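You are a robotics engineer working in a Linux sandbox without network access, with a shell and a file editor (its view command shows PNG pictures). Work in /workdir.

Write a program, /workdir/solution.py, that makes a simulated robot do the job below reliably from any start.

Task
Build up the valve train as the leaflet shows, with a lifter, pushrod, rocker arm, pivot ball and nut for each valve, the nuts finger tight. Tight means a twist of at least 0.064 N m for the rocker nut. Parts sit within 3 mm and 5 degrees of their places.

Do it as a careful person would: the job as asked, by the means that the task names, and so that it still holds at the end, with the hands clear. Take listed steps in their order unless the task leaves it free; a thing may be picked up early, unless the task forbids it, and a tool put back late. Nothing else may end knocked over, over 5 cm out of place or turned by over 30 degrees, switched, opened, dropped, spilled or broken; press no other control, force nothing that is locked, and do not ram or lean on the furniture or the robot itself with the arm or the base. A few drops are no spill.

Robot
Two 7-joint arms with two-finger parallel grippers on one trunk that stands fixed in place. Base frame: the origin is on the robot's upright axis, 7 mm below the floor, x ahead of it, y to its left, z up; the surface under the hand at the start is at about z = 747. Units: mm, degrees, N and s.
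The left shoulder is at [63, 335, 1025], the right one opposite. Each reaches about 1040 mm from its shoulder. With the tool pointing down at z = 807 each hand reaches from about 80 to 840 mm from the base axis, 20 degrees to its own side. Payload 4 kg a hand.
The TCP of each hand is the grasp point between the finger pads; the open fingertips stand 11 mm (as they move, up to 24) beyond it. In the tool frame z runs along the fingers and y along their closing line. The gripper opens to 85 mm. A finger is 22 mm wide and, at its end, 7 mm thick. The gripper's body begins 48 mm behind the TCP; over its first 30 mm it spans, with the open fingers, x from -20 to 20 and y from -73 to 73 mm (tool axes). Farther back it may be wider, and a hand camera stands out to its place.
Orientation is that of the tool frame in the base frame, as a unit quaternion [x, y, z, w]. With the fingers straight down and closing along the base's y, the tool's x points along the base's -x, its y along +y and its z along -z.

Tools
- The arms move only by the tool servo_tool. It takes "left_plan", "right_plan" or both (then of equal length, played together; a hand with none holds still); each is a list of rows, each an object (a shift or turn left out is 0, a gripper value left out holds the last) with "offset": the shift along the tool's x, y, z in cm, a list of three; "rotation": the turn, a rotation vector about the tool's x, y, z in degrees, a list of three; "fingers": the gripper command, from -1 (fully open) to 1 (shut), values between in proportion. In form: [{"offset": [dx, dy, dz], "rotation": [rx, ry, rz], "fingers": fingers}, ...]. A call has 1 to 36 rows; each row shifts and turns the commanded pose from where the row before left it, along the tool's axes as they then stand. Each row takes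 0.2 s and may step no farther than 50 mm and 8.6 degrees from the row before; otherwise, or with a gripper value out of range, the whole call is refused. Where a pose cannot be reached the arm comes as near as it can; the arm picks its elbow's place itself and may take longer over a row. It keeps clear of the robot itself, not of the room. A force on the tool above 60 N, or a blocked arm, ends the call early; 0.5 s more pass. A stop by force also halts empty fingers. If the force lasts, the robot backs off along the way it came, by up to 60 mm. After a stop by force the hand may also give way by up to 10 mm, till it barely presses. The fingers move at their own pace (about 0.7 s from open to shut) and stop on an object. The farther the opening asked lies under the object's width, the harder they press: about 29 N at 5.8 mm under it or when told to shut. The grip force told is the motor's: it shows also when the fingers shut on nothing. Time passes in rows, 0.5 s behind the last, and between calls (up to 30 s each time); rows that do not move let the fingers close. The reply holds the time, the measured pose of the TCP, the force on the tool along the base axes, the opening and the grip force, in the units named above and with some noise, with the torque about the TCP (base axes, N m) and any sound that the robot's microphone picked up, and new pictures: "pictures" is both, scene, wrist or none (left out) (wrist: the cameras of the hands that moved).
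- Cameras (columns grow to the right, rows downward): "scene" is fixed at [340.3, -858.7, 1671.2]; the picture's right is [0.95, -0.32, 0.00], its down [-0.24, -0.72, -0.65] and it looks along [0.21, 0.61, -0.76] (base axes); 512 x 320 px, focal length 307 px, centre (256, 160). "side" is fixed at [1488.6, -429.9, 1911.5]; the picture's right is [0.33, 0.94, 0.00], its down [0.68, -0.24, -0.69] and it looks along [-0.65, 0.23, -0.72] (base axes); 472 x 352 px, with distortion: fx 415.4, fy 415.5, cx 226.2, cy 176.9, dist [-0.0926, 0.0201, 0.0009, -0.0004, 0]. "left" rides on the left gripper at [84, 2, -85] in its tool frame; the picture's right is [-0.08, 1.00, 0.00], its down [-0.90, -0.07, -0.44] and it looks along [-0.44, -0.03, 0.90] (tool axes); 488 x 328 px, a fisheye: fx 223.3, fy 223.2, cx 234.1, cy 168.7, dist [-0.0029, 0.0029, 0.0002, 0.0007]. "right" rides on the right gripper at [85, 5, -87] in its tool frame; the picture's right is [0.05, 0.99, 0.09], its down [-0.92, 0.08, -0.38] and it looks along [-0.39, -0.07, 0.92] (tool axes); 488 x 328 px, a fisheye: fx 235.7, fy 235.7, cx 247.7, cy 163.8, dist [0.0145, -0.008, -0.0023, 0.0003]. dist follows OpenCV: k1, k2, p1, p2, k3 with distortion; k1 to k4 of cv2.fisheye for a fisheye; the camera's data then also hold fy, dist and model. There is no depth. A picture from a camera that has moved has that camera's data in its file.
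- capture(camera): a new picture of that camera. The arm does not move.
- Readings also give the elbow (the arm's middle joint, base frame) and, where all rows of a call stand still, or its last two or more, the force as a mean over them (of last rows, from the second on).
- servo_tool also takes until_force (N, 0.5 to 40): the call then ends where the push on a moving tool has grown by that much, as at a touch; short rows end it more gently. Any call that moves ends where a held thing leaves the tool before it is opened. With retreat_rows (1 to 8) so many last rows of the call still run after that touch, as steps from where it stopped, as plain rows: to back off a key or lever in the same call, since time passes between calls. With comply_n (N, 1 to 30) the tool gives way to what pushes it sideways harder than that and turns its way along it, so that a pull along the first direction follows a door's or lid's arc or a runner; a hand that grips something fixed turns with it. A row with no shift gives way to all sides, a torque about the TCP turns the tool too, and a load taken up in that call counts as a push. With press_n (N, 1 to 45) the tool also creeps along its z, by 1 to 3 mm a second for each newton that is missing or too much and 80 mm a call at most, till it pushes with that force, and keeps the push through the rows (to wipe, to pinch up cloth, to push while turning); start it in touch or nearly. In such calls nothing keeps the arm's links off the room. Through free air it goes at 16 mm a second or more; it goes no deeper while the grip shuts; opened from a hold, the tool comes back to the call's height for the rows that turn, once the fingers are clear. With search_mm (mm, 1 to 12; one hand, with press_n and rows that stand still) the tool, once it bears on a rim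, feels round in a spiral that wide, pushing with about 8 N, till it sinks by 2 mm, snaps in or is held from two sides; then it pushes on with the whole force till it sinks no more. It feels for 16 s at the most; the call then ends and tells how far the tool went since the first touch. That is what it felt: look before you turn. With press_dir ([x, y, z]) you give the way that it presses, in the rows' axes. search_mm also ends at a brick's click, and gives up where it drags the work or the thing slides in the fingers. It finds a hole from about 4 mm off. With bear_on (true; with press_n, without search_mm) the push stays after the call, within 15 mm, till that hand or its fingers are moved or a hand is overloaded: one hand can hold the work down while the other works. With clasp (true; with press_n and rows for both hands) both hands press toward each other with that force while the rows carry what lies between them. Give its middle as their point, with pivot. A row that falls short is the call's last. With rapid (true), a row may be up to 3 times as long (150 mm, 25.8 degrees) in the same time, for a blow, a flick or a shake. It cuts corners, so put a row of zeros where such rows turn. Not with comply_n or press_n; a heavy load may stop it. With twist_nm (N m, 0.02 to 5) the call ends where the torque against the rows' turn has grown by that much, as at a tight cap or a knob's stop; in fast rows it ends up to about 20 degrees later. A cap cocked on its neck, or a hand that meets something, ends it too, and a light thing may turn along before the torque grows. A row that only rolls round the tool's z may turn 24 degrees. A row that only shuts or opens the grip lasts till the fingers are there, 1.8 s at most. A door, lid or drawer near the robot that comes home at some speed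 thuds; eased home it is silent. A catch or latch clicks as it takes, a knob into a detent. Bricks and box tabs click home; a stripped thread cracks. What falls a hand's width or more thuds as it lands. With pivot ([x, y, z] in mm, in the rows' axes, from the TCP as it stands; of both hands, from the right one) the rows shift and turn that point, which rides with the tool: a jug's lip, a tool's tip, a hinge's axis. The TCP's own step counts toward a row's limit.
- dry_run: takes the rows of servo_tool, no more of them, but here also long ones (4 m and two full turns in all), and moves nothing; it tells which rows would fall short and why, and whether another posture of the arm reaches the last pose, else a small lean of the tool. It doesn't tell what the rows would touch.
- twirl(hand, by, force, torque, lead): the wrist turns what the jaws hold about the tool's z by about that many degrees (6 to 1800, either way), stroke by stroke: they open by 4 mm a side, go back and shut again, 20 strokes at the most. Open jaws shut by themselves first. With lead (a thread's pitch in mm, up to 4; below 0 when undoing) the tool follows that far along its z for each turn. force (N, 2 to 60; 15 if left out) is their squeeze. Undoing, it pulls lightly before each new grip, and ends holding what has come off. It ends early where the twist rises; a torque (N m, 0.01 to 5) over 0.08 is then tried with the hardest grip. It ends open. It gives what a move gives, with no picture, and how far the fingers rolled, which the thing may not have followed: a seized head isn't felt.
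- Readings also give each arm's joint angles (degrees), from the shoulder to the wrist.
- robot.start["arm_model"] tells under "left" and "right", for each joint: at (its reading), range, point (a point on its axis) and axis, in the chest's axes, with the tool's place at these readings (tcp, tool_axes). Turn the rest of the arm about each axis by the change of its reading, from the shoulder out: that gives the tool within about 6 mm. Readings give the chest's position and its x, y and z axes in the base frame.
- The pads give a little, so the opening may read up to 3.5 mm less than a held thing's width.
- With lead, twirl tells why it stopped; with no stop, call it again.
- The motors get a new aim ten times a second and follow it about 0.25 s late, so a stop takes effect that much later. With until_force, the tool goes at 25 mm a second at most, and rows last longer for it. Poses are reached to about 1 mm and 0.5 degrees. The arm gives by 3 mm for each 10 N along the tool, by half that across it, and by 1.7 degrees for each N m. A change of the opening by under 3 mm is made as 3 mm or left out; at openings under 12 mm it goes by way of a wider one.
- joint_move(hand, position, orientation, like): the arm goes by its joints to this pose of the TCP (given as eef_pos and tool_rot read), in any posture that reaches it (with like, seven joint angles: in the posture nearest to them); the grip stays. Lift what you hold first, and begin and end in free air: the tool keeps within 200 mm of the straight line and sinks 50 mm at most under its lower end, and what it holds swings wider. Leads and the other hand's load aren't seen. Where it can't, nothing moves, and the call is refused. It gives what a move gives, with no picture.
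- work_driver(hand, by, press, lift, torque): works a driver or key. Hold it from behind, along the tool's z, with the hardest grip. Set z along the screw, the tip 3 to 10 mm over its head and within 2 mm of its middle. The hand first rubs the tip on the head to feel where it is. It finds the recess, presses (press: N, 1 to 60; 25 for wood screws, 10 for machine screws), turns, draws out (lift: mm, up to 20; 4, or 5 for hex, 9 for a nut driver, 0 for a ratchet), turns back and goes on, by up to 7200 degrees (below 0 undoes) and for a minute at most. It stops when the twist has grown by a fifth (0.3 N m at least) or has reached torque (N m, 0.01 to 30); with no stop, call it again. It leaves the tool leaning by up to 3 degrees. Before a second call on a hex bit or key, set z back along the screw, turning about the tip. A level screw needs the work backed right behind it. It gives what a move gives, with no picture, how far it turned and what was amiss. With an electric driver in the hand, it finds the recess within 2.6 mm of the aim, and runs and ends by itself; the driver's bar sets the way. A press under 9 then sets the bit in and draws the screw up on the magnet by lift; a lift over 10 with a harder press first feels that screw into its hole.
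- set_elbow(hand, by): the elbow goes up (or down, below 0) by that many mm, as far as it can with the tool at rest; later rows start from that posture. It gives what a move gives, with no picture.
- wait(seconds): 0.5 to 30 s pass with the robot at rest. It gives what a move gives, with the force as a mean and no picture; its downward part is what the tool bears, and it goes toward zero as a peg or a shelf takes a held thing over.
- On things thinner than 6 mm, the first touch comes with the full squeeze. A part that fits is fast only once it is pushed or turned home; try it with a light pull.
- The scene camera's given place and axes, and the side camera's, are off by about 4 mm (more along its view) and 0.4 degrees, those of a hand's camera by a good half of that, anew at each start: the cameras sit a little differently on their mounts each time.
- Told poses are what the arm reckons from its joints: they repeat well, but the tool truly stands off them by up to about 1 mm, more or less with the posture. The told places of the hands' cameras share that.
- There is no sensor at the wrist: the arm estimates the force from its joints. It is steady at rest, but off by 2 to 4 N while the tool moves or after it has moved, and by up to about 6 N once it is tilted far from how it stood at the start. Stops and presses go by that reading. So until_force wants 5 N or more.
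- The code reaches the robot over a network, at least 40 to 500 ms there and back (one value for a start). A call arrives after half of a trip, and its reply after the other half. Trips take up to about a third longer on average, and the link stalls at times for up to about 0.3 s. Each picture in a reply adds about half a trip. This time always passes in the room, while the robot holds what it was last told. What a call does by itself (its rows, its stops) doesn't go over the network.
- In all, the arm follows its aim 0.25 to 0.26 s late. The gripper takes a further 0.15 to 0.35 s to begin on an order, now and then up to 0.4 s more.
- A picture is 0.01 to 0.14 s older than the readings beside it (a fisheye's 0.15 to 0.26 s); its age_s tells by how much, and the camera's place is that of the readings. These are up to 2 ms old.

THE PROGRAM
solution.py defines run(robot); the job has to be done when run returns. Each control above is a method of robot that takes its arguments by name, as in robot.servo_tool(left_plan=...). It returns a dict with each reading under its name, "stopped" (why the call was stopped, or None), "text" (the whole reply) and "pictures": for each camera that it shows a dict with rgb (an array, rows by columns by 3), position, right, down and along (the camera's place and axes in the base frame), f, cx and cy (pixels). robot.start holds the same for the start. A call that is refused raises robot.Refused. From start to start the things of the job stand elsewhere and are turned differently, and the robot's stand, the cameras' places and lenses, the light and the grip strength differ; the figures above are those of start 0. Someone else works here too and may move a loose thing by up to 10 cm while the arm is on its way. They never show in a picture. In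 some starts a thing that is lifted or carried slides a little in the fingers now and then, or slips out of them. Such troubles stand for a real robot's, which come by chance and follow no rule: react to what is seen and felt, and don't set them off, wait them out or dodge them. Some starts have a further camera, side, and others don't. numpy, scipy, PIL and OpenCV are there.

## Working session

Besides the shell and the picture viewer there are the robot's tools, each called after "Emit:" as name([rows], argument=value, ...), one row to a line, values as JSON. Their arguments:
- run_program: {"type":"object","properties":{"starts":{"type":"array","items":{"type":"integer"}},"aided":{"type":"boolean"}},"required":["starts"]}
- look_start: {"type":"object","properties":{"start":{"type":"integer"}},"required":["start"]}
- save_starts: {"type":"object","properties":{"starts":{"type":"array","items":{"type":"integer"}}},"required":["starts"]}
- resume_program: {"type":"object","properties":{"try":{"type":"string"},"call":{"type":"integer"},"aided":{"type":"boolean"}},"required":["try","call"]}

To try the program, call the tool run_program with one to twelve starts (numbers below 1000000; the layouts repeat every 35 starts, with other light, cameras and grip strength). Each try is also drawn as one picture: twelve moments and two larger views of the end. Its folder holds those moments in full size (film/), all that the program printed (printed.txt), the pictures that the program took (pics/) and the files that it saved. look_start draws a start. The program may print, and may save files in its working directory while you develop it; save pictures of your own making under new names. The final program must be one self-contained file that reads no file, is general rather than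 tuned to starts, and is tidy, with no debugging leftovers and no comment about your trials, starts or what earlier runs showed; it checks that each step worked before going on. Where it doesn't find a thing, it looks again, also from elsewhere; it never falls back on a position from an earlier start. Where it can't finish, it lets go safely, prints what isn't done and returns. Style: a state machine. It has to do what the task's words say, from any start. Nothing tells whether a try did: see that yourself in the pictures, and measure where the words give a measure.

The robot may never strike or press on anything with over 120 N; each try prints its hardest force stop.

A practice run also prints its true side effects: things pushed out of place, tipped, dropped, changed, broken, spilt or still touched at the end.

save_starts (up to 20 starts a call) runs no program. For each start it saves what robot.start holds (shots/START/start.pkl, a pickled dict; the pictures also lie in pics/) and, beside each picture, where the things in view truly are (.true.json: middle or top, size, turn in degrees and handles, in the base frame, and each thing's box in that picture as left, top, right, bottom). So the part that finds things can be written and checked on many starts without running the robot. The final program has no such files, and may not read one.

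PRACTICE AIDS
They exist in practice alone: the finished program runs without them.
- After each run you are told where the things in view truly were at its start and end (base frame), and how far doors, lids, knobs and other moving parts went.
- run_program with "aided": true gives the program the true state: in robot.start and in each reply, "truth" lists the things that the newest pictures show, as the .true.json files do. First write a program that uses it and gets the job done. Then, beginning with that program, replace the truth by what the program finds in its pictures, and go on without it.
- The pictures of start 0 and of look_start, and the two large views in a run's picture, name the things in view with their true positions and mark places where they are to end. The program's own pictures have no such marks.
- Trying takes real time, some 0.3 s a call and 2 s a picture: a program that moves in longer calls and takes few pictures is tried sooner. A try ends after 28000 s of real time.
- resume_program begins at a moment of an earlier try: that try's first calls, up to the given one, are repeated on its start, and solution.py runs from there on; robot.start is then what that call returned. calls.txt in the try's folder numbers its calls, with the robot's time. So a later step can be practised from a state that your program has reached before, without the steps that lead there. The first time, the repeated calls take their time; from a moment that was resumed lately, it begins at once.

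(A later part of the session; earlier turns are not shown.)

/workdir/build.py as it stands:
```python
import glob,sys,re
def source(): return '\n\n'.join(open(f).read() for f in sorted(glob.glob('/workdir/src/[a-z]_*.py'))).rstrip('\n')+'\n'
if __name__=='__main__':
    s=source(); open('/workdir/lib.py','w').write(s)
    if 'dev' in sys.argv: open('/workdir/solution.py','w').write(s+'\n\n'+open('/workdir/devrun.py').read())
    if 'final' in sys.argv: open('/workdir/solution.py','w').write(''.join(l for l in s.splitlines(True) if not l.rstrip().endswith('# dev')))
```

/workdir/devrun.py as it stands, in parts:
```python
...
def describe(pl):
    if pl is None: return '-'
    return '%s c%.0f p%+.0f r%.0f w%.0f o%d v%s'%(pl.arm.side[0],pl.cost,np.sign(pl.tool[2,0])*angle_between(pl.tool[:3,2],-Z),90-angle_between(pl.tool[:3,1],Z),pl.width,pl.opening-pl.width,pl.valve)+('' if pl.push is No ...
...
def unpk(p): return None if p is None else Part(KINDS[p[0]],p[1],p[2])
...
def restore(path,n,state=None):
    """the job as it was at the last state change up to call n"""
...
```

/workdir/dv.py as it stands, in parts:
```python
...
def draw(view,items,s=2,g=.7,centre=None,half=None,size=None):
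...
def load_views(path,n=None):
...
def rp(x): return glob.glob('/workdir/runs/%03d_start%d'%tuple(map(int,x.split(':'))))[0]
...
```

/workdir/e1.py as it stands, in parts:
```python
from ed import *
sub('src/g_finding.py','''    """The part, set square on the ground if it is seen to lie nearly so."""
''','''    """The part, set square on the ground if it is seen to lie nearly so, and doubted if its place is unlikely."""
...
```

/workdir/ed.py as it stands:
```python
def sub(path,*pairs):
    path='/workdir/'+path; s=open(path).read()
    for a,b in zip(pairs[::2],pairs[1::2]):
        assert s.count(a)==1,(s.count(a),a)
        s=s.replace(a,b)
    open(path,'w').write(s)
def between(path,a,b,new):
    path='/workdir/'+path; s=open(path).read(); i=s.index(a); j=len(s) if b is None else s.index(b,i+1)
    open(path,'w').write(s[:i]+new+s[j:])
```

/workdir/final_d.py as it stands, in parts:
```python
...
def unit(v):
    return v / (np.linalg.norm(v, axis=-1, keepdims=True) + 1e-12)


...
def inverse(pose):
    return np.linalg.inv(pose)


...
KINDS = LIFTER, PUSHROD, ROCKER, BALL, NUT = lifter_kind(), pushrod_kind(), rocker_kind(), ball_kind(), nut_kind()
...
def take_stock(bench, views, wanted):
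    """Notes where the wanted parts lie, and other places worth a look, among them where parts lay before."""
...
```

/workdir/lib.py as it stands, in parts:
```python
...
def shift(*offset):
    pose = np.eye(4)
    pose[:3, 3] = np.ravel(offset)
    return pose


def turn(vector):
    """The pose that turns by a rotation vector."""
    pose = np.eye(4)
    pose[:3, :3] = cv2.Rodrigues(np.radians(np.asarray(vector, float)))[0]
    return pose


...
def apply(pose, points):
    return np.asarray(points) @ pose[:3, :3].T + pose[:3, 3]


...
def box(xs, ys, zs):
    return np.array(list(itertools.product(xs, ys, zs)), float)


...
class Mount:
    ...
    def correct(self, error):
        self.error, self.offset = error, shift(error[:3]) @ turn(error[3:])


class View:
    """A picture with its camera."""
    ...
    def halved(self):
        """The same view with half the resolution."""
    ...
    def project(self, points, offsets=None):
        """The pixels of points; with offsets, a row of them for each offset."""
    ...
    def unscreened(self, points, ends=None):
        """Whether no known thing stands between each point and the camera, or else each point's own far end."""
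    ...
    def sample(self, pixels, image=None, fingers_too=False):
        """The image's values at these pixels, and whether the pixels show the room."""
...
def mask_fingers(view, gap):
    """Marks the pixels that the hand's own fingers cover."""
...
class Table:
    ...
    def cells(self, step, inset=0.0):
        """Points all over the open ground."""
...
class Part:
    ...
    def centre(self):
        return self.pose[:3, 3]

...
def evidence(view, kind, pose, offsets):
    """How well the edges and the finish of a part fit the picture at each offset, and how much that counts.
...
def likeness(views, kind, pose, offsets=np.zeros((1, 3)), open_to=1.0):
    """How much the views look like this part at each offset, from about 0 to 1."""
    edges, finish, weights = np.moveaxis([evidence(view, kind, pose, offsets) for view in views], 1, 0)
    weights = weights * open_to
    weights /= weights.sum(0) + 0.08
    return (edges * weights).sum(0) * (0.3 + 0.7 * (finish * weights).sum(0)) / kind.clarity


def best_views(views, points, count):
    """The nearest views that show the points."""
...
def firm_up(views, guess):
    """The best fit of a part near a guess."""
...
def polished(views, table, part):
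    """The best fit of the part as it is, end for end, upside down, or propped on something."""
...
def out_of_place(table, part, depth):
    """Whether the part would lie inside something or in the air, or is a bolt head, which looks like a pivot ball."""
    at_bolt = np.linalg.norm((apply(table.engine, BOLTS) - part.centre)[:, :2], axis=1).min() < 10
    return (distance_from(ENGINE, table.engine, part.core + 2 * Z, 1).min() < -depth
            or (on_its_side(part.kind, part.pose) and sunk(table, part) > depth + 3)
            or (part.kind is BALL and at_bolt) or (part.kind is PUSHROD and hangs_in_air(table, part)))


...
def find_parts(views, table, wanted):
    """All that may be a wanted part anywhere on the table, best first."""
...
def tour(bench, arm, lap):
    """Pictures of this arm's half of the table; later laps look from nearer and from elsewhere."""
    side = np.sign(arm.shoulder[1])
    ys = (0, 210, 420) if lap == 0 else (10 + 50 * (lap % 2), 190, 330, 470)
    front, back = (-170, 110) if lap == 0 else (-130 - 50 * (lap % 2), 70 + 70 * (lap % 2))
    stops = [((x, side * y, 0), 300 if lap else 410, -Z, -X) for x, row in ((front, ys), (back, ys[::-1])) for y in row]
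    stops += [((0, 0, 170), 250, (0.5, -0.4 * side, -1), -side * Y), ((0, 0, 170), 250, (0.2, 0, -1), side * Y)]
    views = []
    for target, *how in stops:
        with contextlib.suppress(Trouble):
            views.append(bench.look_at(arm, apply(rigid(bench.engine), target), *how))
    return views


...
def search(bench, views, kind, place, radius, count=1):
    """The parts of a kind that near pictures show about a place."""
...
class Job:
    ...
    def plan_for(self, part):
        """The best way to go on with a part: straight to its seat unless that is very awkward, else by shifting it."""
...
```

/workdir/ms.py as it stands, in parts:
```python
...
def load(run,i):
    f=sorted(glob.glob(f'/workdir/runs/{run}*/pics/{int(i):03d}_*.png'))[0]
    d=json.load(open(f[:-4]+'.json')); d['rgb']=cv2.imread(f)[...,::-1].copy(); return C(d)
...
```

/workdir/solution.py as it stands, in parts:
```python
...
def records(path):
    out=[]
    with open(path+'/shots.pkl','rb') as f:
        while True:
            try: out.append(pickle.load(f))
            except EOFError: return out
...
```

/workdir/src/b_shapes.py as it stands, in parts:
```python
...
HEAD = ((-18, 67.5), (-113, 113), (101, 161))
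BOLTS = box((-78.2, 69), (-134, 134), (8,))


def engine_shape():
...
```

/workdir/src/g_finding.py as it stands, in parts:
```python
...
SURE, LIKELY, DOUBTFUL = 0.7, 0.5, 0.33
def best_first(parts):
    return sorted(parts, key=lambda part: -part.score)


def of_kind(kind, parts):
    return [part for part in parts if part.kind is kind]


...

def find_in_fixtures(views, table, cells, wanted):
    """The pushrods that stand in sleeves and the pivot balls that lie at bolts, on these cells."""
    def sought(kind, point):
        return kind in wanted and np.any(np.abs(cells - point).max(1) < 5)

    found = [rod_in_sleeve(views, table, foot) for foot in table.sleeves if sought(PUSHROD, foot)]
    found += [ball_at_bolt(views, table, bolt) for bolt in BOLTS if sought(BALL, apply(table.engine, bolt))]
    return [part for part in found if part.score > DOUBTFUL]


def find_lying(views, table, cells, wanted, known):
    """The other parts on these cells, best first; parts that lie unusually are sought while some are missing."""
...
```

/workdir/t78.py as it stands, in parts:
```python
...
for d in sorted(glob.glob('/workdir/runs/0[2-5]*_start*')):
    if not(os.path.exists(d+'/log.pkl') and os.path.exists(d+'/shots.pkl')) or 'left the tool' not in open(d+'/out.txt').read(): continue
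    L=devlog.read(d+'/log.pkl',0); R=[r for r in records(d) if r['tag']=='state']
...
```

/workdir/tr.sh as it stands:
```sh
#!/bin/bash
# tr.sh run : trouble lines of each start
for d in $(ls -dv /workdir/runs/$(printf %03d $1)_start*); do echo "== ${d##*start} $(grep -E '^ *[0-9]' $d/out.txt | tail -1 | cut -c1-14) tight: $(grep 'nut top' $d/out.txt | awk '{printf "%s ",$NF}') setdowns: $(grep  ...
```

```bash
cd /workdir && cp final_d.py solution.py; ./tr.sh 58; grep -A8 "inspect nut" runs/058_start164/out.txt | grep -E "inspect|plan|touch|gap|hover" | cut -c1-150; cat > t79.py <<'E'
from dv import *
for x in ('58:164',):
    R=[r for r in records(rp(x)) if r['tag']=='state' and r['state']=='PICK']
    for r in R[-4:]:
        P=inverse(r['engine'])@r['plan']['part'][1]; T=inverse(r['engine'])@r['plan']['tool']
        print(r['n'],P[:3,3],unit(P[:3,2]),'tool z',unit(T[:3,2]),'y',unit(T[:3,1]),r['plan']['cost'])
E
python t79.py; sed -n '800,836p' runs/057_start164/calls.txt | tr '\n' ';'
```

```text
== 164  840 2460 112  tight: -0.7 -0.9 -0.9 -0.7  setdowns: 2
== 166  859 2729 164  tight: -1.0 -1.3 -1.1 -1.0  setdowns: 1
   517 INSPECT: no way to take the pivot ball
 572 1228  76      inspect nut [ 481.2 -622.3  747.4] 0.77 [(array([1.1, 0.2, 0. ]), 1.23)]
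 572 1228  78      plan r c41 p-30 r-0 w18 o15 v3
 576 1238  78      hover [ 0.4 -0.3  0. ] 1.12
 581 1246  78      touch -0.2 0.4 False
 582 1247  78      gap 18.0 of 18.0 [1.7 0.8 3.3]
 621 1501  81      inspect nut [ 334.6 -510.6  747.4] 0.77 [(array([-0.2,  0.4,  0. ]), 1.23)]
 621 1501  82      plan r c35 p-40 r-0 w18 o15 v2
 626 1515  82      hover [-0.4  0.1  0. ] 1.22
 631 1522  82      touch 0.0 0.2 False
 633 1525  82      gap 18.0 of 18.0 [1.2 3.7 4. ]
 680 1793  87      inspect nut [ 414.6 -369.3  747.4] 0.62 [(array([-0.5,  1.4,  0. ]), 1.31)]
 680 1793  91      plan r c37 p-0 r-0 w24 o8 vNone
 683 1802  91      hover [-0.  -0.8 -0. ] 1.40
 688 1810  91      touch 2.1 0.4 False
 690 1812  91      gap 23.2 of 23.5 [ 0.6 -0.1  0.9]
 703 1832  92      inspect nut [ 440.5 -661.   747. ] 0.70 [(array([0.5, 0.2, 0.4]), 1.25)]
 703 1832  93      plan r c41 p-30 r-0 w18 o15 v1
 707 1842  93      hover [ 0.7 -0.5 -0. ] 1.19
 712 1849  93      touch -0.2 0.5 False
 713 1851  93      gap 18.0 of 18.0 [1.7 2.5 2.9]
 753 2109 101      inspect nut [ 420.6 -207.1  760.5] 0.50 [(array([-0.4,  0.7, -5.5]), 0.81)]
 753 2109 104      plan l c61 p-5 r0 w24 o7 vNone
 763 2136 104      hover [-0.1 -0.3 -0. ] 0.79
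 765 2139 104      touch 3.9 0.0 False
 767 2141 104      gap 23.2 of 23.5 [-0.4 -1.8  0.9]
 782 2169 108      inspect nut [346.8 -28.1 748.5] 0.70 [(array([-0.7, -1.7, -1.2]), 1.41)]
 782 2169 111      plan l c40 p+25 r-0 w18 o15 v0
 789 2194 111      hover [-0.2  0.4 -0. ] 1.44
 794 2201 111      touch -0.3 0.4 False
 796 2204 111      gap 18.0 of 18.0 [-1.3 -2.   3.1]
680 [-110.09 -180.43    8.1 ] [-0.94  0.34 -0.  ] tool z [ 0. -0. -1.] y [-0.94  0.34 -0.  ] 37.45160368034606
703 [ -99.43 -485.3     8.1 ] [-0.83  0.55  0.  ] tool z [-0.42  0.28 -0.87] y [-0.55 -0.83 -0.  ] 41.19342885128833
753 [-94.34 -13.54  16.1 ] [-0.19  0.98  0.  ] tool z [ 0.09  0.02 -1.  ] y [-0.19  0.98  0.  ] 60.71155149301916
782 [-160.73  173.6     8.1 ] [-0.83  0.56  0.  ] tool z [ 0.35 -0.24 -0.91] y [-0.56 -0.83 -0.  ] 39.60913989772848
800 2205.0 s joint_move;801 2205.8 s servo_tool;802 2206.9 s servo_tool;803 2219.5 s joint_move;804 2220.4 s servo_tool;805 2221.4 s servo_tool;806 2224.8 s joint_move;807 2228.1 s joint_move;808 2229.0 s servo_tool;809 2233.1 s joint_move;810 2236.2 s joint_move;811 2238.6 s joint_move;812 2239.4 s servo_tool;813 2240.5 s servo_tool;814 2243.8 s joint_move;815 2244.7 s servo_tool;816 2245.7 s servo_tool;817 2248.1 s joint_move;818 2248.9 s servo_tool;819 2249.9 s servo_tool;820 2254.0 s joint_move;821 2255.0 s servo_tool;822 2256.1 s servo_tool;823 2258.6 s joint_move;824 2259.4 s servo_tool;825 2261.2 s servo_tool;826 2264.2 s joint_move;827 2265.0 s servo_tool;828 2266.1 s servo_tool;829 2272.7 s joint_move;830 2273.5 s servo_tool;831 2274.6 s servo_tool;832 2284.2 s joint_move;833 2285.1 s servo_tool;834 2286.1 s servo_tool;835 2293.9 s joint_move;836 2297.2 s joint_move;
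```

```bash
cd /workdir && cat > t80.py <<'E'
from dv import *
def pic(path):
    d=json.load(open(path[:-4]+'.json')); d['rgb']=cv2.imread(path)[...,::-1]; return d
job,state,L=restore(rp('58:164'),750); b=job.bench; A={a.side:a for a in job.arms}; b.loose=[]; b.hunches=[]
def view(n,gap,run='57:164'):
    f=glob.glob(rp(run)+'/pics/%03d_*.png'%n)[0]; a=A[f.split('_')[-1][:-4]]
    v=View(pic(f),a.mount); v.tool=v.told@inverse(a.camera); mask_fingers(v,gap); v.screens=b.table.screens; return v
loc=lambda p:'%s ax %s %.2f'%((inverse(b.engine)@p.pose)[:3,3],unit((inverse(b.engine)@p.pose)[:3,2]),p.score)
c=apply(b.engine,np.array([-94.3,-13.5,16.1]))
if __name__=='__main__':
  ims=[]
  for ns,gap in(((807,810),0),((833,836),30)):
    V=[view(n,gap) for n in ns]
    for d in ((0,0,0),(-6,0,0),(0,8,0),(-8,-8,0)):
        F=search(b,V,NUT,c+d,20); print(ns,d,[loc(p) for p in F[:3]])
        if d==(0,0,0): F0=F
    for v in V:
        ims.append(draw(v,[],centre=c,half=40,size=420,g=.5)); ims.append(draw(v,[(p.kind.shape,p.pose) for p in F0[:1]],centre=c,half=40,size=420,g=.5))
    if F0: print(describe(job.plan_for(F0[0])))
  cv2.imwrite('v/a.png',np.vstack([np.hstack(ims[:4]),np.hstack(ims[4:])]))
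E
python t80.py; grep -n "def cells" -B22 -A22 src/e_ground.py
```

```text
(807, 810) (0, 0, 0) ['[-94.   -13.4   21.65] ax [-0.19  0.79  0.58] 0.68']
(807, 810) (-6, 0, 0) ['[-94.   -13.4   21.65] ax [-0.19  0.79  0.58] 0.68']
(807, 810) (0, 8, 0) ['[-94.   -13.4   21.65] ax [-0.19  0.79  0.58] 0.68']
(807, 810) (-8, -8, 0) ['[-94.   -13.4   21.65] ax [-0.19  0.79  0.58] 0.68']
l c71 p+27 r-27 w16 o8 v0
(833, 836) (0, 0, 0) []
(833, 836) (-6, 0, 0) []
(833, 836) (0, 8, 0) []
(833, 836) (-8, -8, 0) []
120-        return [foot for shape, pose in self.trays if shape is TRAYS[0] for foot in apply(pose, SLEEVES)]
121-
122-    def ground(self, points):
123-        """The points, each moved up or down onto the table, a tray or the engine's foot."""
124-        result = np.array(points, float)
125-        result[:, 2] = self.engine[2, 3]
126-        decks = [(PLATE, self.engine), (SHELF, self.engine)]
127-        decks += [(np.column_stack([shape.low, [*shape.high[:2], TRAY_TOP]]), pose) for shape, pose in self.trays]
128-        for limits, pose in decks:
129-            (low, high), local = np.transpose(limits), apply(inverse(pose), points)
130-            result[((low < local) & (local < high))[:, :2].all(1), 2] = apply(pose, high)[2]
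131-        return result
132-
133-    def plain(self, points):
134-        """Whether each point is clear of the engine, the clutter, the edge and the trays' corners and labels."""
135-        plain = (distance_from(*self.top, points) < -15) & (distance_from(*self.clutter, points) > 12)
136-        for shape, pose in self.trays:
137-            local = apply(inverse(pose), points)[:, :2]
138-            beyond = np.abs(local) - shape.high[:2]
139-            plain &= (np.linalg.norm(beyond, axis=1) > 6) & ((beyond.max(1) > 0) | (local[:, 0] > shape.low[0] + 25))
140-        return plain & (distance_from(ENGINE, self.engine, points, 5) > 4)
141-
142:    def cells(self, step, inset=0.0):
143-        """Points all over the open ground."""
144-        shape, pose = self.top
145-        xs, ys = (np.arange(low + inset, high - inset, step) for low, high in zip(shape.low[:2], shape.high))
146-        points = self.ground(apply(pose, grid(xs, ys).reshape(-1, 3)))
147-        return points[(distance_from(*self.clutter, points) > -5)
148-                      & (distance_from(ENGINE_BULK, self.engine, points + 10 * Z, 5) > 4)]
```

View /workdir/v/a.png

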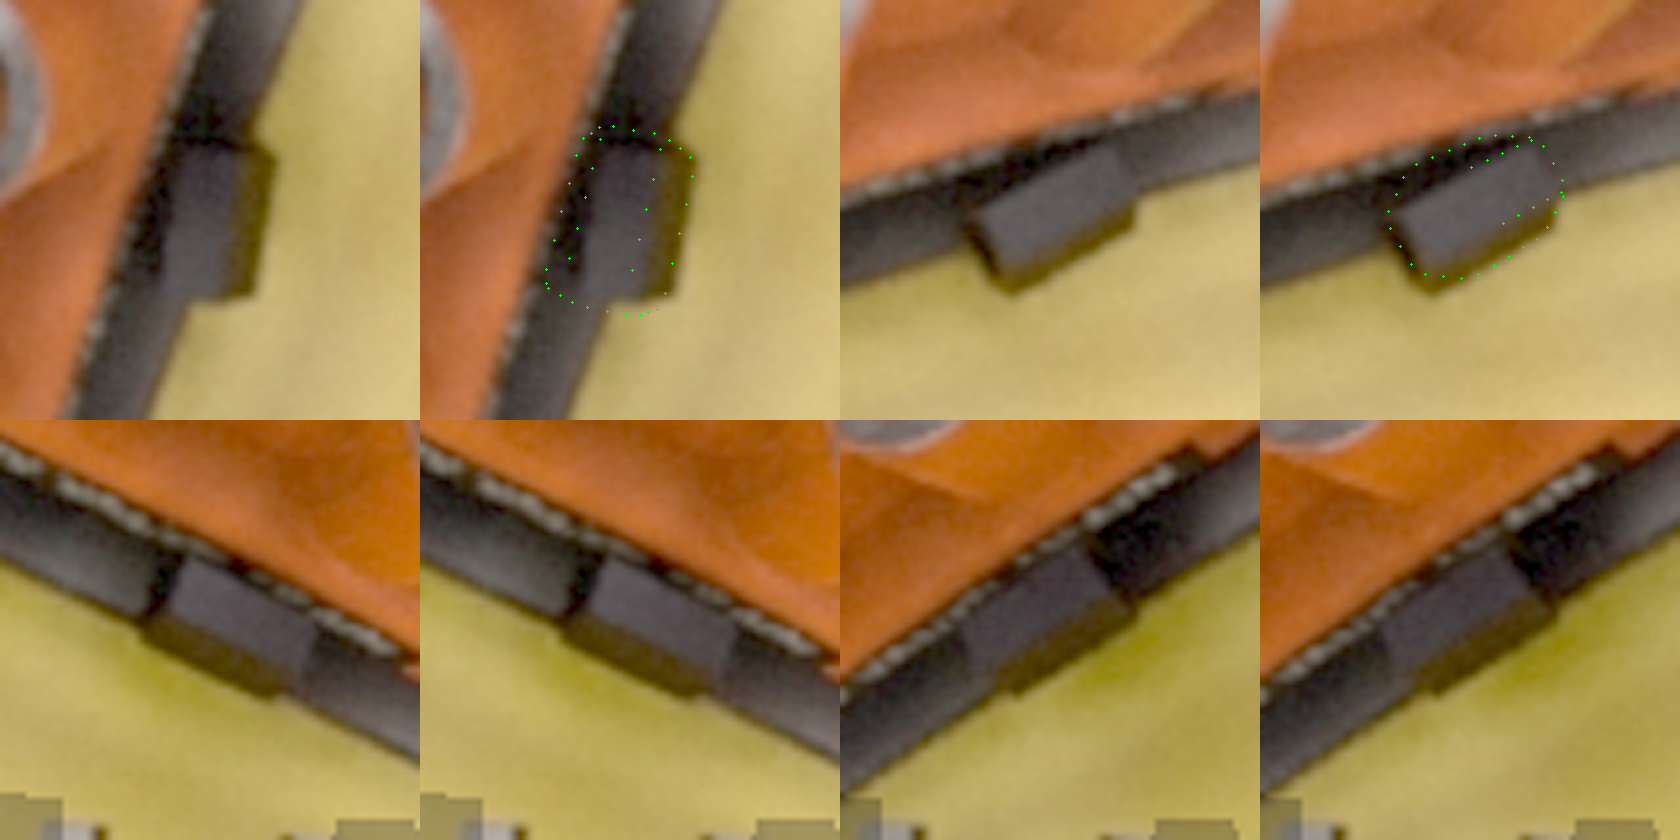

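```bash
cd /workdir && cat > t81.py <<'E'
from t80 import *
old=lib.promising
for ns,gap,x,yaw in(((807,810),0,-94.3,101),((833,836),30,-92.8,90)):
    V=[view(n,gap) for n in ns]; H=[v.halved() for v in V]
    g=max((firm_up(V,Part(NUT,b.engine@shift(x,y,16.1)@turn(yaw*Z)@turn(90*Y))) for y in(-18,-15,-12,-9)),key=lambda p:p.score)
    print(ns,'true',loc(g),'halved %.2f'%likeness(H,NUT,g.pose)[0],'oop',out_of_place(b.table,g,2),'pol',loc(polished(V,b.table,g)))
    print('  bustle',[v.sample(v.project(g.centre[None]),4*v.bustle)[0] for v in H],[np.ravel(evidence(v,NUT,g.pose,np.zeros((1,3)))) for v in V])
    lib.promising=lambda v,t,c,k,r:c
    t=time.time(); print('  ungated',[loc(p) for p in search(b,V,NUT,c,20)[:3]],'%.1fs'%(time.time()-t))
    lib.promising=old
fs=sorted(int(os.path.basename(f).split('_')[0]) for f in glob.glob(rp('57:164')+'/pics/*t.png'))
for a,z in((846,897),(909,975),(987,1053),(1065,1131)):
    V=[view(n,30) for n in fs if a<=n<=z]; N=best_views(V,g.core+5*Z,4)
    print(a,'true',loc(firm_up(V,g)),'bustle',np.ravel([v.sample(v.project(g.centre[None]),4*v.bustle)[0] for v in N]),[loc(p) for p in find_parts(V,b.table,{NUT:1})[:3]])
E
python t81.py
```

```text
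(807, 810) true [-94.05 -13.23  15.78] ax [-0.2   0.98  0.01] 0.81 halved 0.67 oop False pol [-94.01 -13.2   15.75] ax [-0.2   0.98  0.02] 0.83
  bustle [array([0.94], dtype=float32), array([0.71], dtype=float32)] [array([0.37, 0.98, 3.03]), array([0.54, 0.96, 3.64])]
  ungated ['[-94.   -13.4   21.65] ax [-0.19  0.79  0.58] 0.68'] 0.3s
(833, 836) true [-91.6  -14.74  15.5 ] ax [-0.    1.   -0.01] 0.61 halved 0.34 oop False pol [-92.64 -13.6   20.63] ax [-0.05  0.98  0.21] 0.63
  bustle [array([0.69], dtype=float32), array([0.46], dtype=float32)] [array([0.39, 0.96, 1.83]), array([0.31, 0.98, 1.71])]
  ungated ['[-94.77 -16.17  29.58] ax [-0.3  -0.55  0.78] 0.69'] 0.4s
846 true [-90.9  -15.51  14.97] ax [-0.01  1.   -0.04] 0.23 bustle [0.44 0.52 0.52 0.4 ] []
909 true [-91.37 -15.49  15.41] ax [ 0.    1.   -0.02] 0.47 bustle [0.6  0.73 1.04 0.4 ] []
987 true [-91.53 -15.28  15.65] ax [ 0.01  1.   -0.03] 0.39 bustle [0.58 0.52 1.2  0.38] []
1065 true [-91.37 -15.53  15.63] ax [-0.01  1.   -0.02] 0.40 bustle [0.52 0.65 1.08 0.43] []
```

```bash
cd /workdir && python - <<'E'
from ed import sub
sub('src/g_finding.py','''def find_in_fixtures(views, table, cells, wanted):
    """The pushrods that stand in sleeves and the pivot balls that lie at bolts, on these cells."""
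''','''def nut_on_ledge(views, table, places):
    """The best fit of a nut that lies at one of these places along the engine's dark ledge, where it hardly shows."""
    def lying(yaw):
        pose = table.engine @ turn(yaw * Z) @ turn(90 * Y)
        scores = likeness(views, NUT, pose, offsets)
        return firm_up(views, Part(NUT, shift(offsets[scores.argmax()]) @ pose))

    views, offsets = best_views(views, places + 10 * Z, 6) or views, places - table.engine[:3, 3]
    nut = best_first(map(lying, (78, 90, 102)))[0]
    return replace(nut, score=1.3 * nut.score - 0.1 * max(abs(nut.centre[2] - places[0, 2]) - 1.5, 0))


def find_in_fixtures(views, table, cells, wanted):
    """The pushrods that stand in sleeves, the pivot balls at bolts and the nuts on the ledge, on these cells."""
''','''    return [part for part in found if part.score > DOUBTFUL]


def find_lying''','''    if places := [place for place in LEDGE if sought(NUT, apply(table.engine, place))]:
        found.append(nut_on_ledge(views, table, apply(table.engine, places + NUT.shape.high[0] * Z)))
    return [part for part in found if part.score > DOUBTFUL]


def find_lying''')
sub('src/b_shapes.py','''BOLTS = box((-78.2, 69), (-134, 134), (8,))
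''','''BOLTS = box((-78.2, 69), (-134, 134), (8,))
LEDGE = box((-94, -92), range(-110, 111, 2), (8,))
''')
E
cat > t82.py <<'E'
from t80 import *
print(NUT.shape.high)
for ns,gap in(((807,810),0),((833,836),30)):
    V=[view(n,gap) for n in ns]; t=time.time(); F=search(b,V,NUT,c,20); print(ns,[loc(p) for p in F],'%.1fs'%(time.time()-t))
    b.loose=F[:1]; print('  ',describe(job.plan_for(F[0]))); b.loose=[]
    print('   elsewhere',[[loc(p) for p in search(b,V,NUT,apply(b.engine,np.array([-93,y,16.])),20)] for y in(-90,-60,30,60,90)])
P=apply(b.engine,LEDGE+8.1*Z)
fs=sorted(int(os.path.basename(f).split('_')[0]) for f in glob.glob(rp('57:164')+'/pics/*t.png'))
for a,z in((1,58),(846,897),(909,975),(987,1053),(1065,1131)):
    V=[view(n,30 if a>1 else 85) for n in fs if a<=n<=z]; print(a,loc(nut_on_ledge(V,b.table,P)))
for d in sorted(glob.glob('runs/0[3-5]*_start*')):
    if not(os.path.exists(d+'/log.pkl') and os.path.exists(d+'/shots.pkl')) or d[5:8] in('040','041','042','043','044','055'): continue
    try: j,_,_=restore('/workdir/'+d,600)
    except Exception: continue
    _,M,V=load_views(d); b=j.bench
    for a in j.arms: M[a.side].correct(a.mount.error); M[a.side].wood=a.mount.wood
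    for v in V: v.screens=b.table.screens
    P=apply(b.engine,LEDGE+8.1*Z); out=[nut_on_ledge(V[:18],b.table,P).score]; close=[]
    for u,v in zip(V[18:],V[19:]):
        ok=np.all([w.sample(w.project(P))[1]&w.unscreened(P+10*Z)&(np.linalg.norm(P-w.eye,axis=1)<260) for w in(u,v)],axis=0)
        if ok.sum()>60 and v.call-u.call<6 and len(close)<6: close.append(nut_on_ledge([u,v],b.table,P[ok]).score)
    print(d[5:].replace('_start',':'),'%.2f'%out[0],np.array(close),end=' | ')
E
time OMP_NUM_THREADS=1 timeout 500 python t82.py
```

```text
[ 8.1   9.35 12.2 ]
(807, 810) ['[-94.04 -13.25  16.1 ] ax [-0.2   0.98 -0.  ] 1.06'] 0.1s
   l c87 p-15 r-0 w24 o7 vNone
   elsewhere [[], [], [], [], []]
(833, 836) ['[-91.61 -14.71  24.  ] ax [0. 1. 0.] 0.55'] 0.1s
   l c47 p+50 r-0 w24 o16 vNone
   elsewhere [[], [], [], [], []]
1 [-94.1  -14.05  16.08] ax [-0.18  0.98 -0.03] 0.57
846 [-90.94 -15.53  15.53] ax [-0.03  1.   -0.03] 0.31
909 [-91.38 -15.5   15.53] ax [-0.    1.   -0.01] 0.61
987 [-91.55 -15.26  15.87] ax [ 0.01  1.   -0.02] 0.56
1065 [-91.41 -15.47  15.82] ax [-0.01  1.    0.  ] 0.54
030:60 0.11 [0.07 0.11 0.05 0.01 0.16 0.15] | 030:63 0.16 [ 0.11  0.13 -0.32  0.3   0.31  0.35] | 030:64 0.13 [ 0.06  0.3   0.32  0.09 -0.1  -0.05] | 030:66 0.14 [0.16 0.17 0.24 0.16 0.62 0.11] | 030:68 0.20 [0.11 0.19 0.01 0.29 0.18 0.29] | 030:69 0.07 [ 0.2   0.24  0.23 -0.08  0.37  0.36] | 030:70 0.85 [0.93 0.92 0.93 0.91 0.06 0.37] | 032:72 0.12 [ 0.04  0.09  0.17  0.05  0.05 -0.06] | 036:117 0.21 [0.33 0.19 0.28 0.09 0.17 0.21] | 036:85 0.09 [ 0.11  0.14  0.22 -0.08 -0.2   0.16] | 036:87 -0.00 [-0.25  0.3  -0.03  0.32  0.03  0.13] | 036:89 0.19 [ 0.25 -0.11  0.14  0.1  -0.19  0.33] | 045:109 0.13 [-0.08  0.05  0.31  0.15  0.44  0.33] | 045:110 -0.08 [-0.    0.23  0.1   0.18 -0.09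  0.21] | 045:113 0.12 [0.21 0.28 0.36 0.54 0.05 0.49] | 045:129 0.67 [0.64 1.03 1.15 0.93 0.94 0.83] | 047:118 0.10 [ 0.18  0.25  0.75  0.32 -0.07  0.2 ] | 047:120 0.09 [ 0.12  0.15 -0.04 -0.11 -0.16 -0.  ] | 047:121 0.27 [ 0.94  0.43  0.42  0.02  0.24 -0.03] | 047:123 0.08 [ 0.18  0.14 -0.14 -0.08  0.12  0.21] | 047:128 0.20 [ 0.32  0.25  0.25  0.5   0.04 -0.18] | 047:130 0.17 [ 0.13  0.17  0.15  0.04 -0.18 -0.11] | 049:134 0.10 [ 0.34  0.28 -0.   -0.12  0.17  0.2 ] | 049:135 0.12 [ 0.18 -0.21  0.03  0.06 -0.05] | 049:137 0.07 [-0.16 -0.19  0.26  0.22  0.43  0.17] | 049:138 0.16 [ 0.05  0.22 -0.01  0.04  0.3   0.21] | 049:141 0.10 [ 0.14  0.24 -0.04  0.02 -0.21 -0.11] | 054:143 0.06 [ 0.84  0.25  0.06 -0.25 -0.06  0.35] | 054:152 -0.01 [ 0.21  0.09 -0.02 -0.03 -0.05  0.21] | 054:154 0.23 [0.53 0.42 0.04 0.33 0.25 0.5 ] | 054:501 0.20 [0.11 0.44 0.14 0.54 0.36 0.66] | 054:505 0.13 [ 0.2   0.22 -0.12 -0.1   0.56  0.16] | 054:511 0.10 [0.15 0.06 0.4  0.06 0.46 0.03] | 058:164 0.75 [1.18 0.97 0.14 0.4  0.66 0.99] | 058:166 0.10 [ 0.4   0.35  0.19  0.28 -0.05  0.33] | 
real	1m24.626s
user	1m13.884s
sys	0m3.325s
```

```bash
cd /workdir && python - <<'E'
from ed import sub
sub('src/g_finding.py','''        return firm_up(views, Part(NUT, shift(offsets[scores.argmax()]) @ pose))
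''','''        return Part(NUT, shift(offsets[scores.argmax()]) @ pose, 1.25 * scores.max())
''','''    nut = best_first(map(lying, (78, 90, 102)))[0]
    return replace(nut, score=1.3 * nut.score - 0.1 * max(abs(nut.centre[2] - places[0, 2]) - 1.5, 0))
''','''    return best_first(map(lying, range(78, 103, 4)))[0]
''')
sub('src/b_shapes.py','box((-94, -92), range(-110, 111, 2), (8,))','box((-94, -93, -92), range(-110, 111), (8,))')
E
sed -i 's/(1,58),/(1,58),/; s/len(close)<6/len(close)<4 and min(u.gap,v.gap)>27/' t82.py; time OMP_NUM_THREADS=1 timeout 500 python t82.py
cat > t83.py <<'E'
from dv import *
d=rp('30:70'); j,_,_=restore(d,600); _,M,V=load_views(d); b=j.bench
for a in j.arms: M[a.side].correct(a.mount.error); M[a.side].wood=a.mount.wood
for v in V: v.screens=b.table.screens
loc=lambda p:'%s ax %s %.2f'%((inverse(b.engine)@p.pose)[:3,3],unit((inverse(b.engine)@p.pose)[:3,2]),p.score)
n=nut_on_ledge(V[:18],b.table,apply(b.engine,LEDGE+8.1*Z)); print('\nledge',loc(n)); print([loc(p) for p in of_kind(NUT,b.loose)])
for r in records(d):
    if r['tag']=='inspect' and r['part'][0]==4 and np.linalg.norm(r['part'][1][:3,3]-n.centre)<30:
        W=[v for v in V if v.call<=r['n']][-2:]; print(r['n'],loc(unpk(r['part'])),'now',[loc(p) for p in search(b,W,NUT,n.centre,20)])
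E
python t83.py
```

```text
[ 8.1   9.35 12.2 ]
(807, 810) ['[-94.  -13.   16.1] ax [-0.21  0.98 -0.  ] 0.83'] 0.1s
   l c87 p-15 r-0 w24 o7 vNone
   elsewhere [[], [], [], [], []]
(833, 836) ['[-92.  -15.   16.1] ax [ 0.  1. -0.] 0.73'] 0.1s
   l c60 p-10 r-0 w24 o7 vNone
   elsewhere [[], [], [], [], []]
1 [-94.  -14.   16.1] ax [-0.21  0.98  0.  ] 0.58
846 [-92.  -15.   16.1] ax [-0.14  0.99  0.  ] 0.32
909 [-92.  -15.   16.1] ax [0.07 1.   0.  ] 0.51
987 [-93.  -15.   16.1] ax [0. 1. 0.] 0.53
1065 [-92.  -15.   16.1] ax [0.07 1.   0.  ] 0.47
030:60 -0.05 [0.06 0.25 0.06 0.01] | 030:63 0.12 [0.14 0.06 0.2 ] | 030:64 -0.10 [0.14 0.27 0.19 0.19] | 030:66 -0.07 [0.2  0.19 0.45 0.13] | 030:68 -0.10 [0.05 0.05 0.15 0.37] | 030:69 -0.02 [0.1  0.16 0.3  0.36] | 030:70 0.68 [0.92 0.15 0.24 0.83] | 032:72 -0.06 [0.07 0.32 0.02 0.04] | 036:117 -0.07 [0.23 0.36 0.12 0.28] | 036:85 -0.06 [0.01 0.11 0.39 0.12] | 036:87 -0.08 [0.18 0.27 0.36 0.19] | 036:89 -0.09 [0.07 0.12 0.21 0.16] | 045:109 -0.07 [0.1  0.34 0.27 0.  ] | 045:110 -0.08 [ 0.14  0.1  -0.01  0.14] | 045:113 0.12 [0.24 0.43 0.32 0.26] | 045:129 0.69 [0.16 0.22 0.07 0.16] | 047:118 -0.09 [0.34 0.62 0.23 0.29] | 047:120 -0.04 [-0.01  0.29  0.14  0.21] | 047:121 0.21 [0.51 0.05 0.43 0.08] | 047:123 -0.03 [0.02 0.   0.05 0.06] | 047:128 0.10 [0.37 0.06 0.2  0.24] | 047:130 -0.08 [0.03 0.22 0.2  0.08] | 049:134 -0.04 [0.1  0.05 0.15 0.17] | 049:135 -0.05 [0.03 0.13 0.1  0.16] | 049:137 -0.06 [ 0.1  -0.05  0.15  0.16] | 049:138 -0.11 [0.02 0.05 0.06 0.05] | 049:141 -0.08 [0.13 0.32 0.28 0.11] | 054:143 0.13 [0.22 0.22 0.08 0.07] | 054:152 -0.08 [0.16 0.21 0.14 0.3 ] | 054:154 0.24 [0.43 0.43 0.45 0.47] | 054:501 0.20 [0.27 0.2  0.37 0.35] | 054:505 -0.07 [0.06 0.18 0.11 0.07] | 054:511 0.07 [0.27 0.26 0.44 0.23] | 058:164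 0.67 [0.08 0.15 0.24 0.72] | 058:166 0.14 [0.28 0.11 0.23] | 
ledge [-94.  -97.   16.1] ax [-0.21  0.98  0.  ] 0.68
['[ -20.89 -187.37   18.1 ] ax [-0.85  0.53  0.  ] 0.86', '[ -14.61 -287.46   18.1 ] ax [-0.43  0.9   0.  ] 0.76', '[-94.17 -95.78  22.26] ax [ 0.17 -0.22  0.96] 0.50', '[-105.29 -415.81    8.1 ] ax [ 0.33  0.94 -0.  ] 1.08']
762 [-94.1  -97.13  16.1 ] ax [-0.21  0.98  0.  ] 0.86 now ['[-94.  -97.   16.1] ax [-0.21  0.98 -0.  ] 0.79']
762 [-94.1  -97.13  16.1 ] ax [-0.21  0.98  0.  ] 0.86 now ['[-94.  -97.   16.1] ax [-0.21  0.98 -0.  ] 0.79']
real	1m18.111s
user	1m15.107s
sys	0m2.165s
```

```bash
cd /workdir; python build.py final && cp solution.py final_e.py && grep -n -E "note\(|inject|# dev|open\(|pickle|truth|\.rated" solution.py; awk 'length>120' solution.py | wc -l; diff final_d.py solution.py; python -c "import solution" && cat > t84.py <<'E'
from t80 import *
fs=sorted(int(os.path.basename(f).split('_')[0]) for f in glob.glob(rp('57:164')+'/pics/*t.png'))
for a,z,w in((1,58,{k:4 for k in KINDS}),(909,975,{NUT:1})):
    V=[view(n,30 if a>1 else 85) for n in fs if a<=n<=z]; t=time.time(); take_stock(b,V,w); print(a,len(b.loose),[loc(p) for p in of_kind(NUT,b.loose)],'%.0fs'%(time.time()-t))
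E
python t84.py
```

```text
0
207a208
> LEDGE = box((-94, -93, -92), range(-110, 111), (8,))
1394a1396,1406
> def nut_on_ledge(views, table, places):
>     """The best fit of a nut that lies at one of these places along the engine's dark ledge, where it hardly shows."""
>     def lying(yaw):
>         pose = table.engine @ turn(yaw * Z) @ turn(90 * Y)
>         scores = likeness(views, NUT, pose, offsets)
>         return Part(NUT, shift(offsets[scores.argmax()]) @ pose, 1.25 * scores.max())
> 
>     views, offsets = best_views(views, places + 10 * Z, 6) or views, places - table.engine[:3, 3]
>     return best_first(map(lying, range(78, 103, 4)))[0]
> 
> 
1396c1408
<     """The pushrods that stand in sleeves and the pivot balls that lie at bolts, on these cells."""
---
>     """The pushrods that stand in sleeves, the pivot balls at bolts and the nuts on the ledge, on these cells."""
1401a1414,1415
>     if places := [place for place in LEDGE if sought(NUT, apply(table.engine, place))]:
>         found.append(nut_on_ledge(views, table, apply(table.engine, places + NUT.shape.high[0] * Z)))
1 20 ['[ -55.38 -447.83    8.1 ] ax [ 0.98 -0.18 -0.  ] 0.79', '[-200.47 -323.38    8.1 ] ax [-0.99  0.12  0.  ] 0.78', '[-109.63 -181.85    8.1 ] ax [-0.94  0.34  0.  ] 0.66', '[-94.  -14.   16.1] ax [-0.21  0.98 -0.  ] 0.58'] 31s
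909 1 ['[ -55.38 -447.83    8.1 ] ax [ 0.98 -0.18 -0.  ] 0.60'] 6s
```

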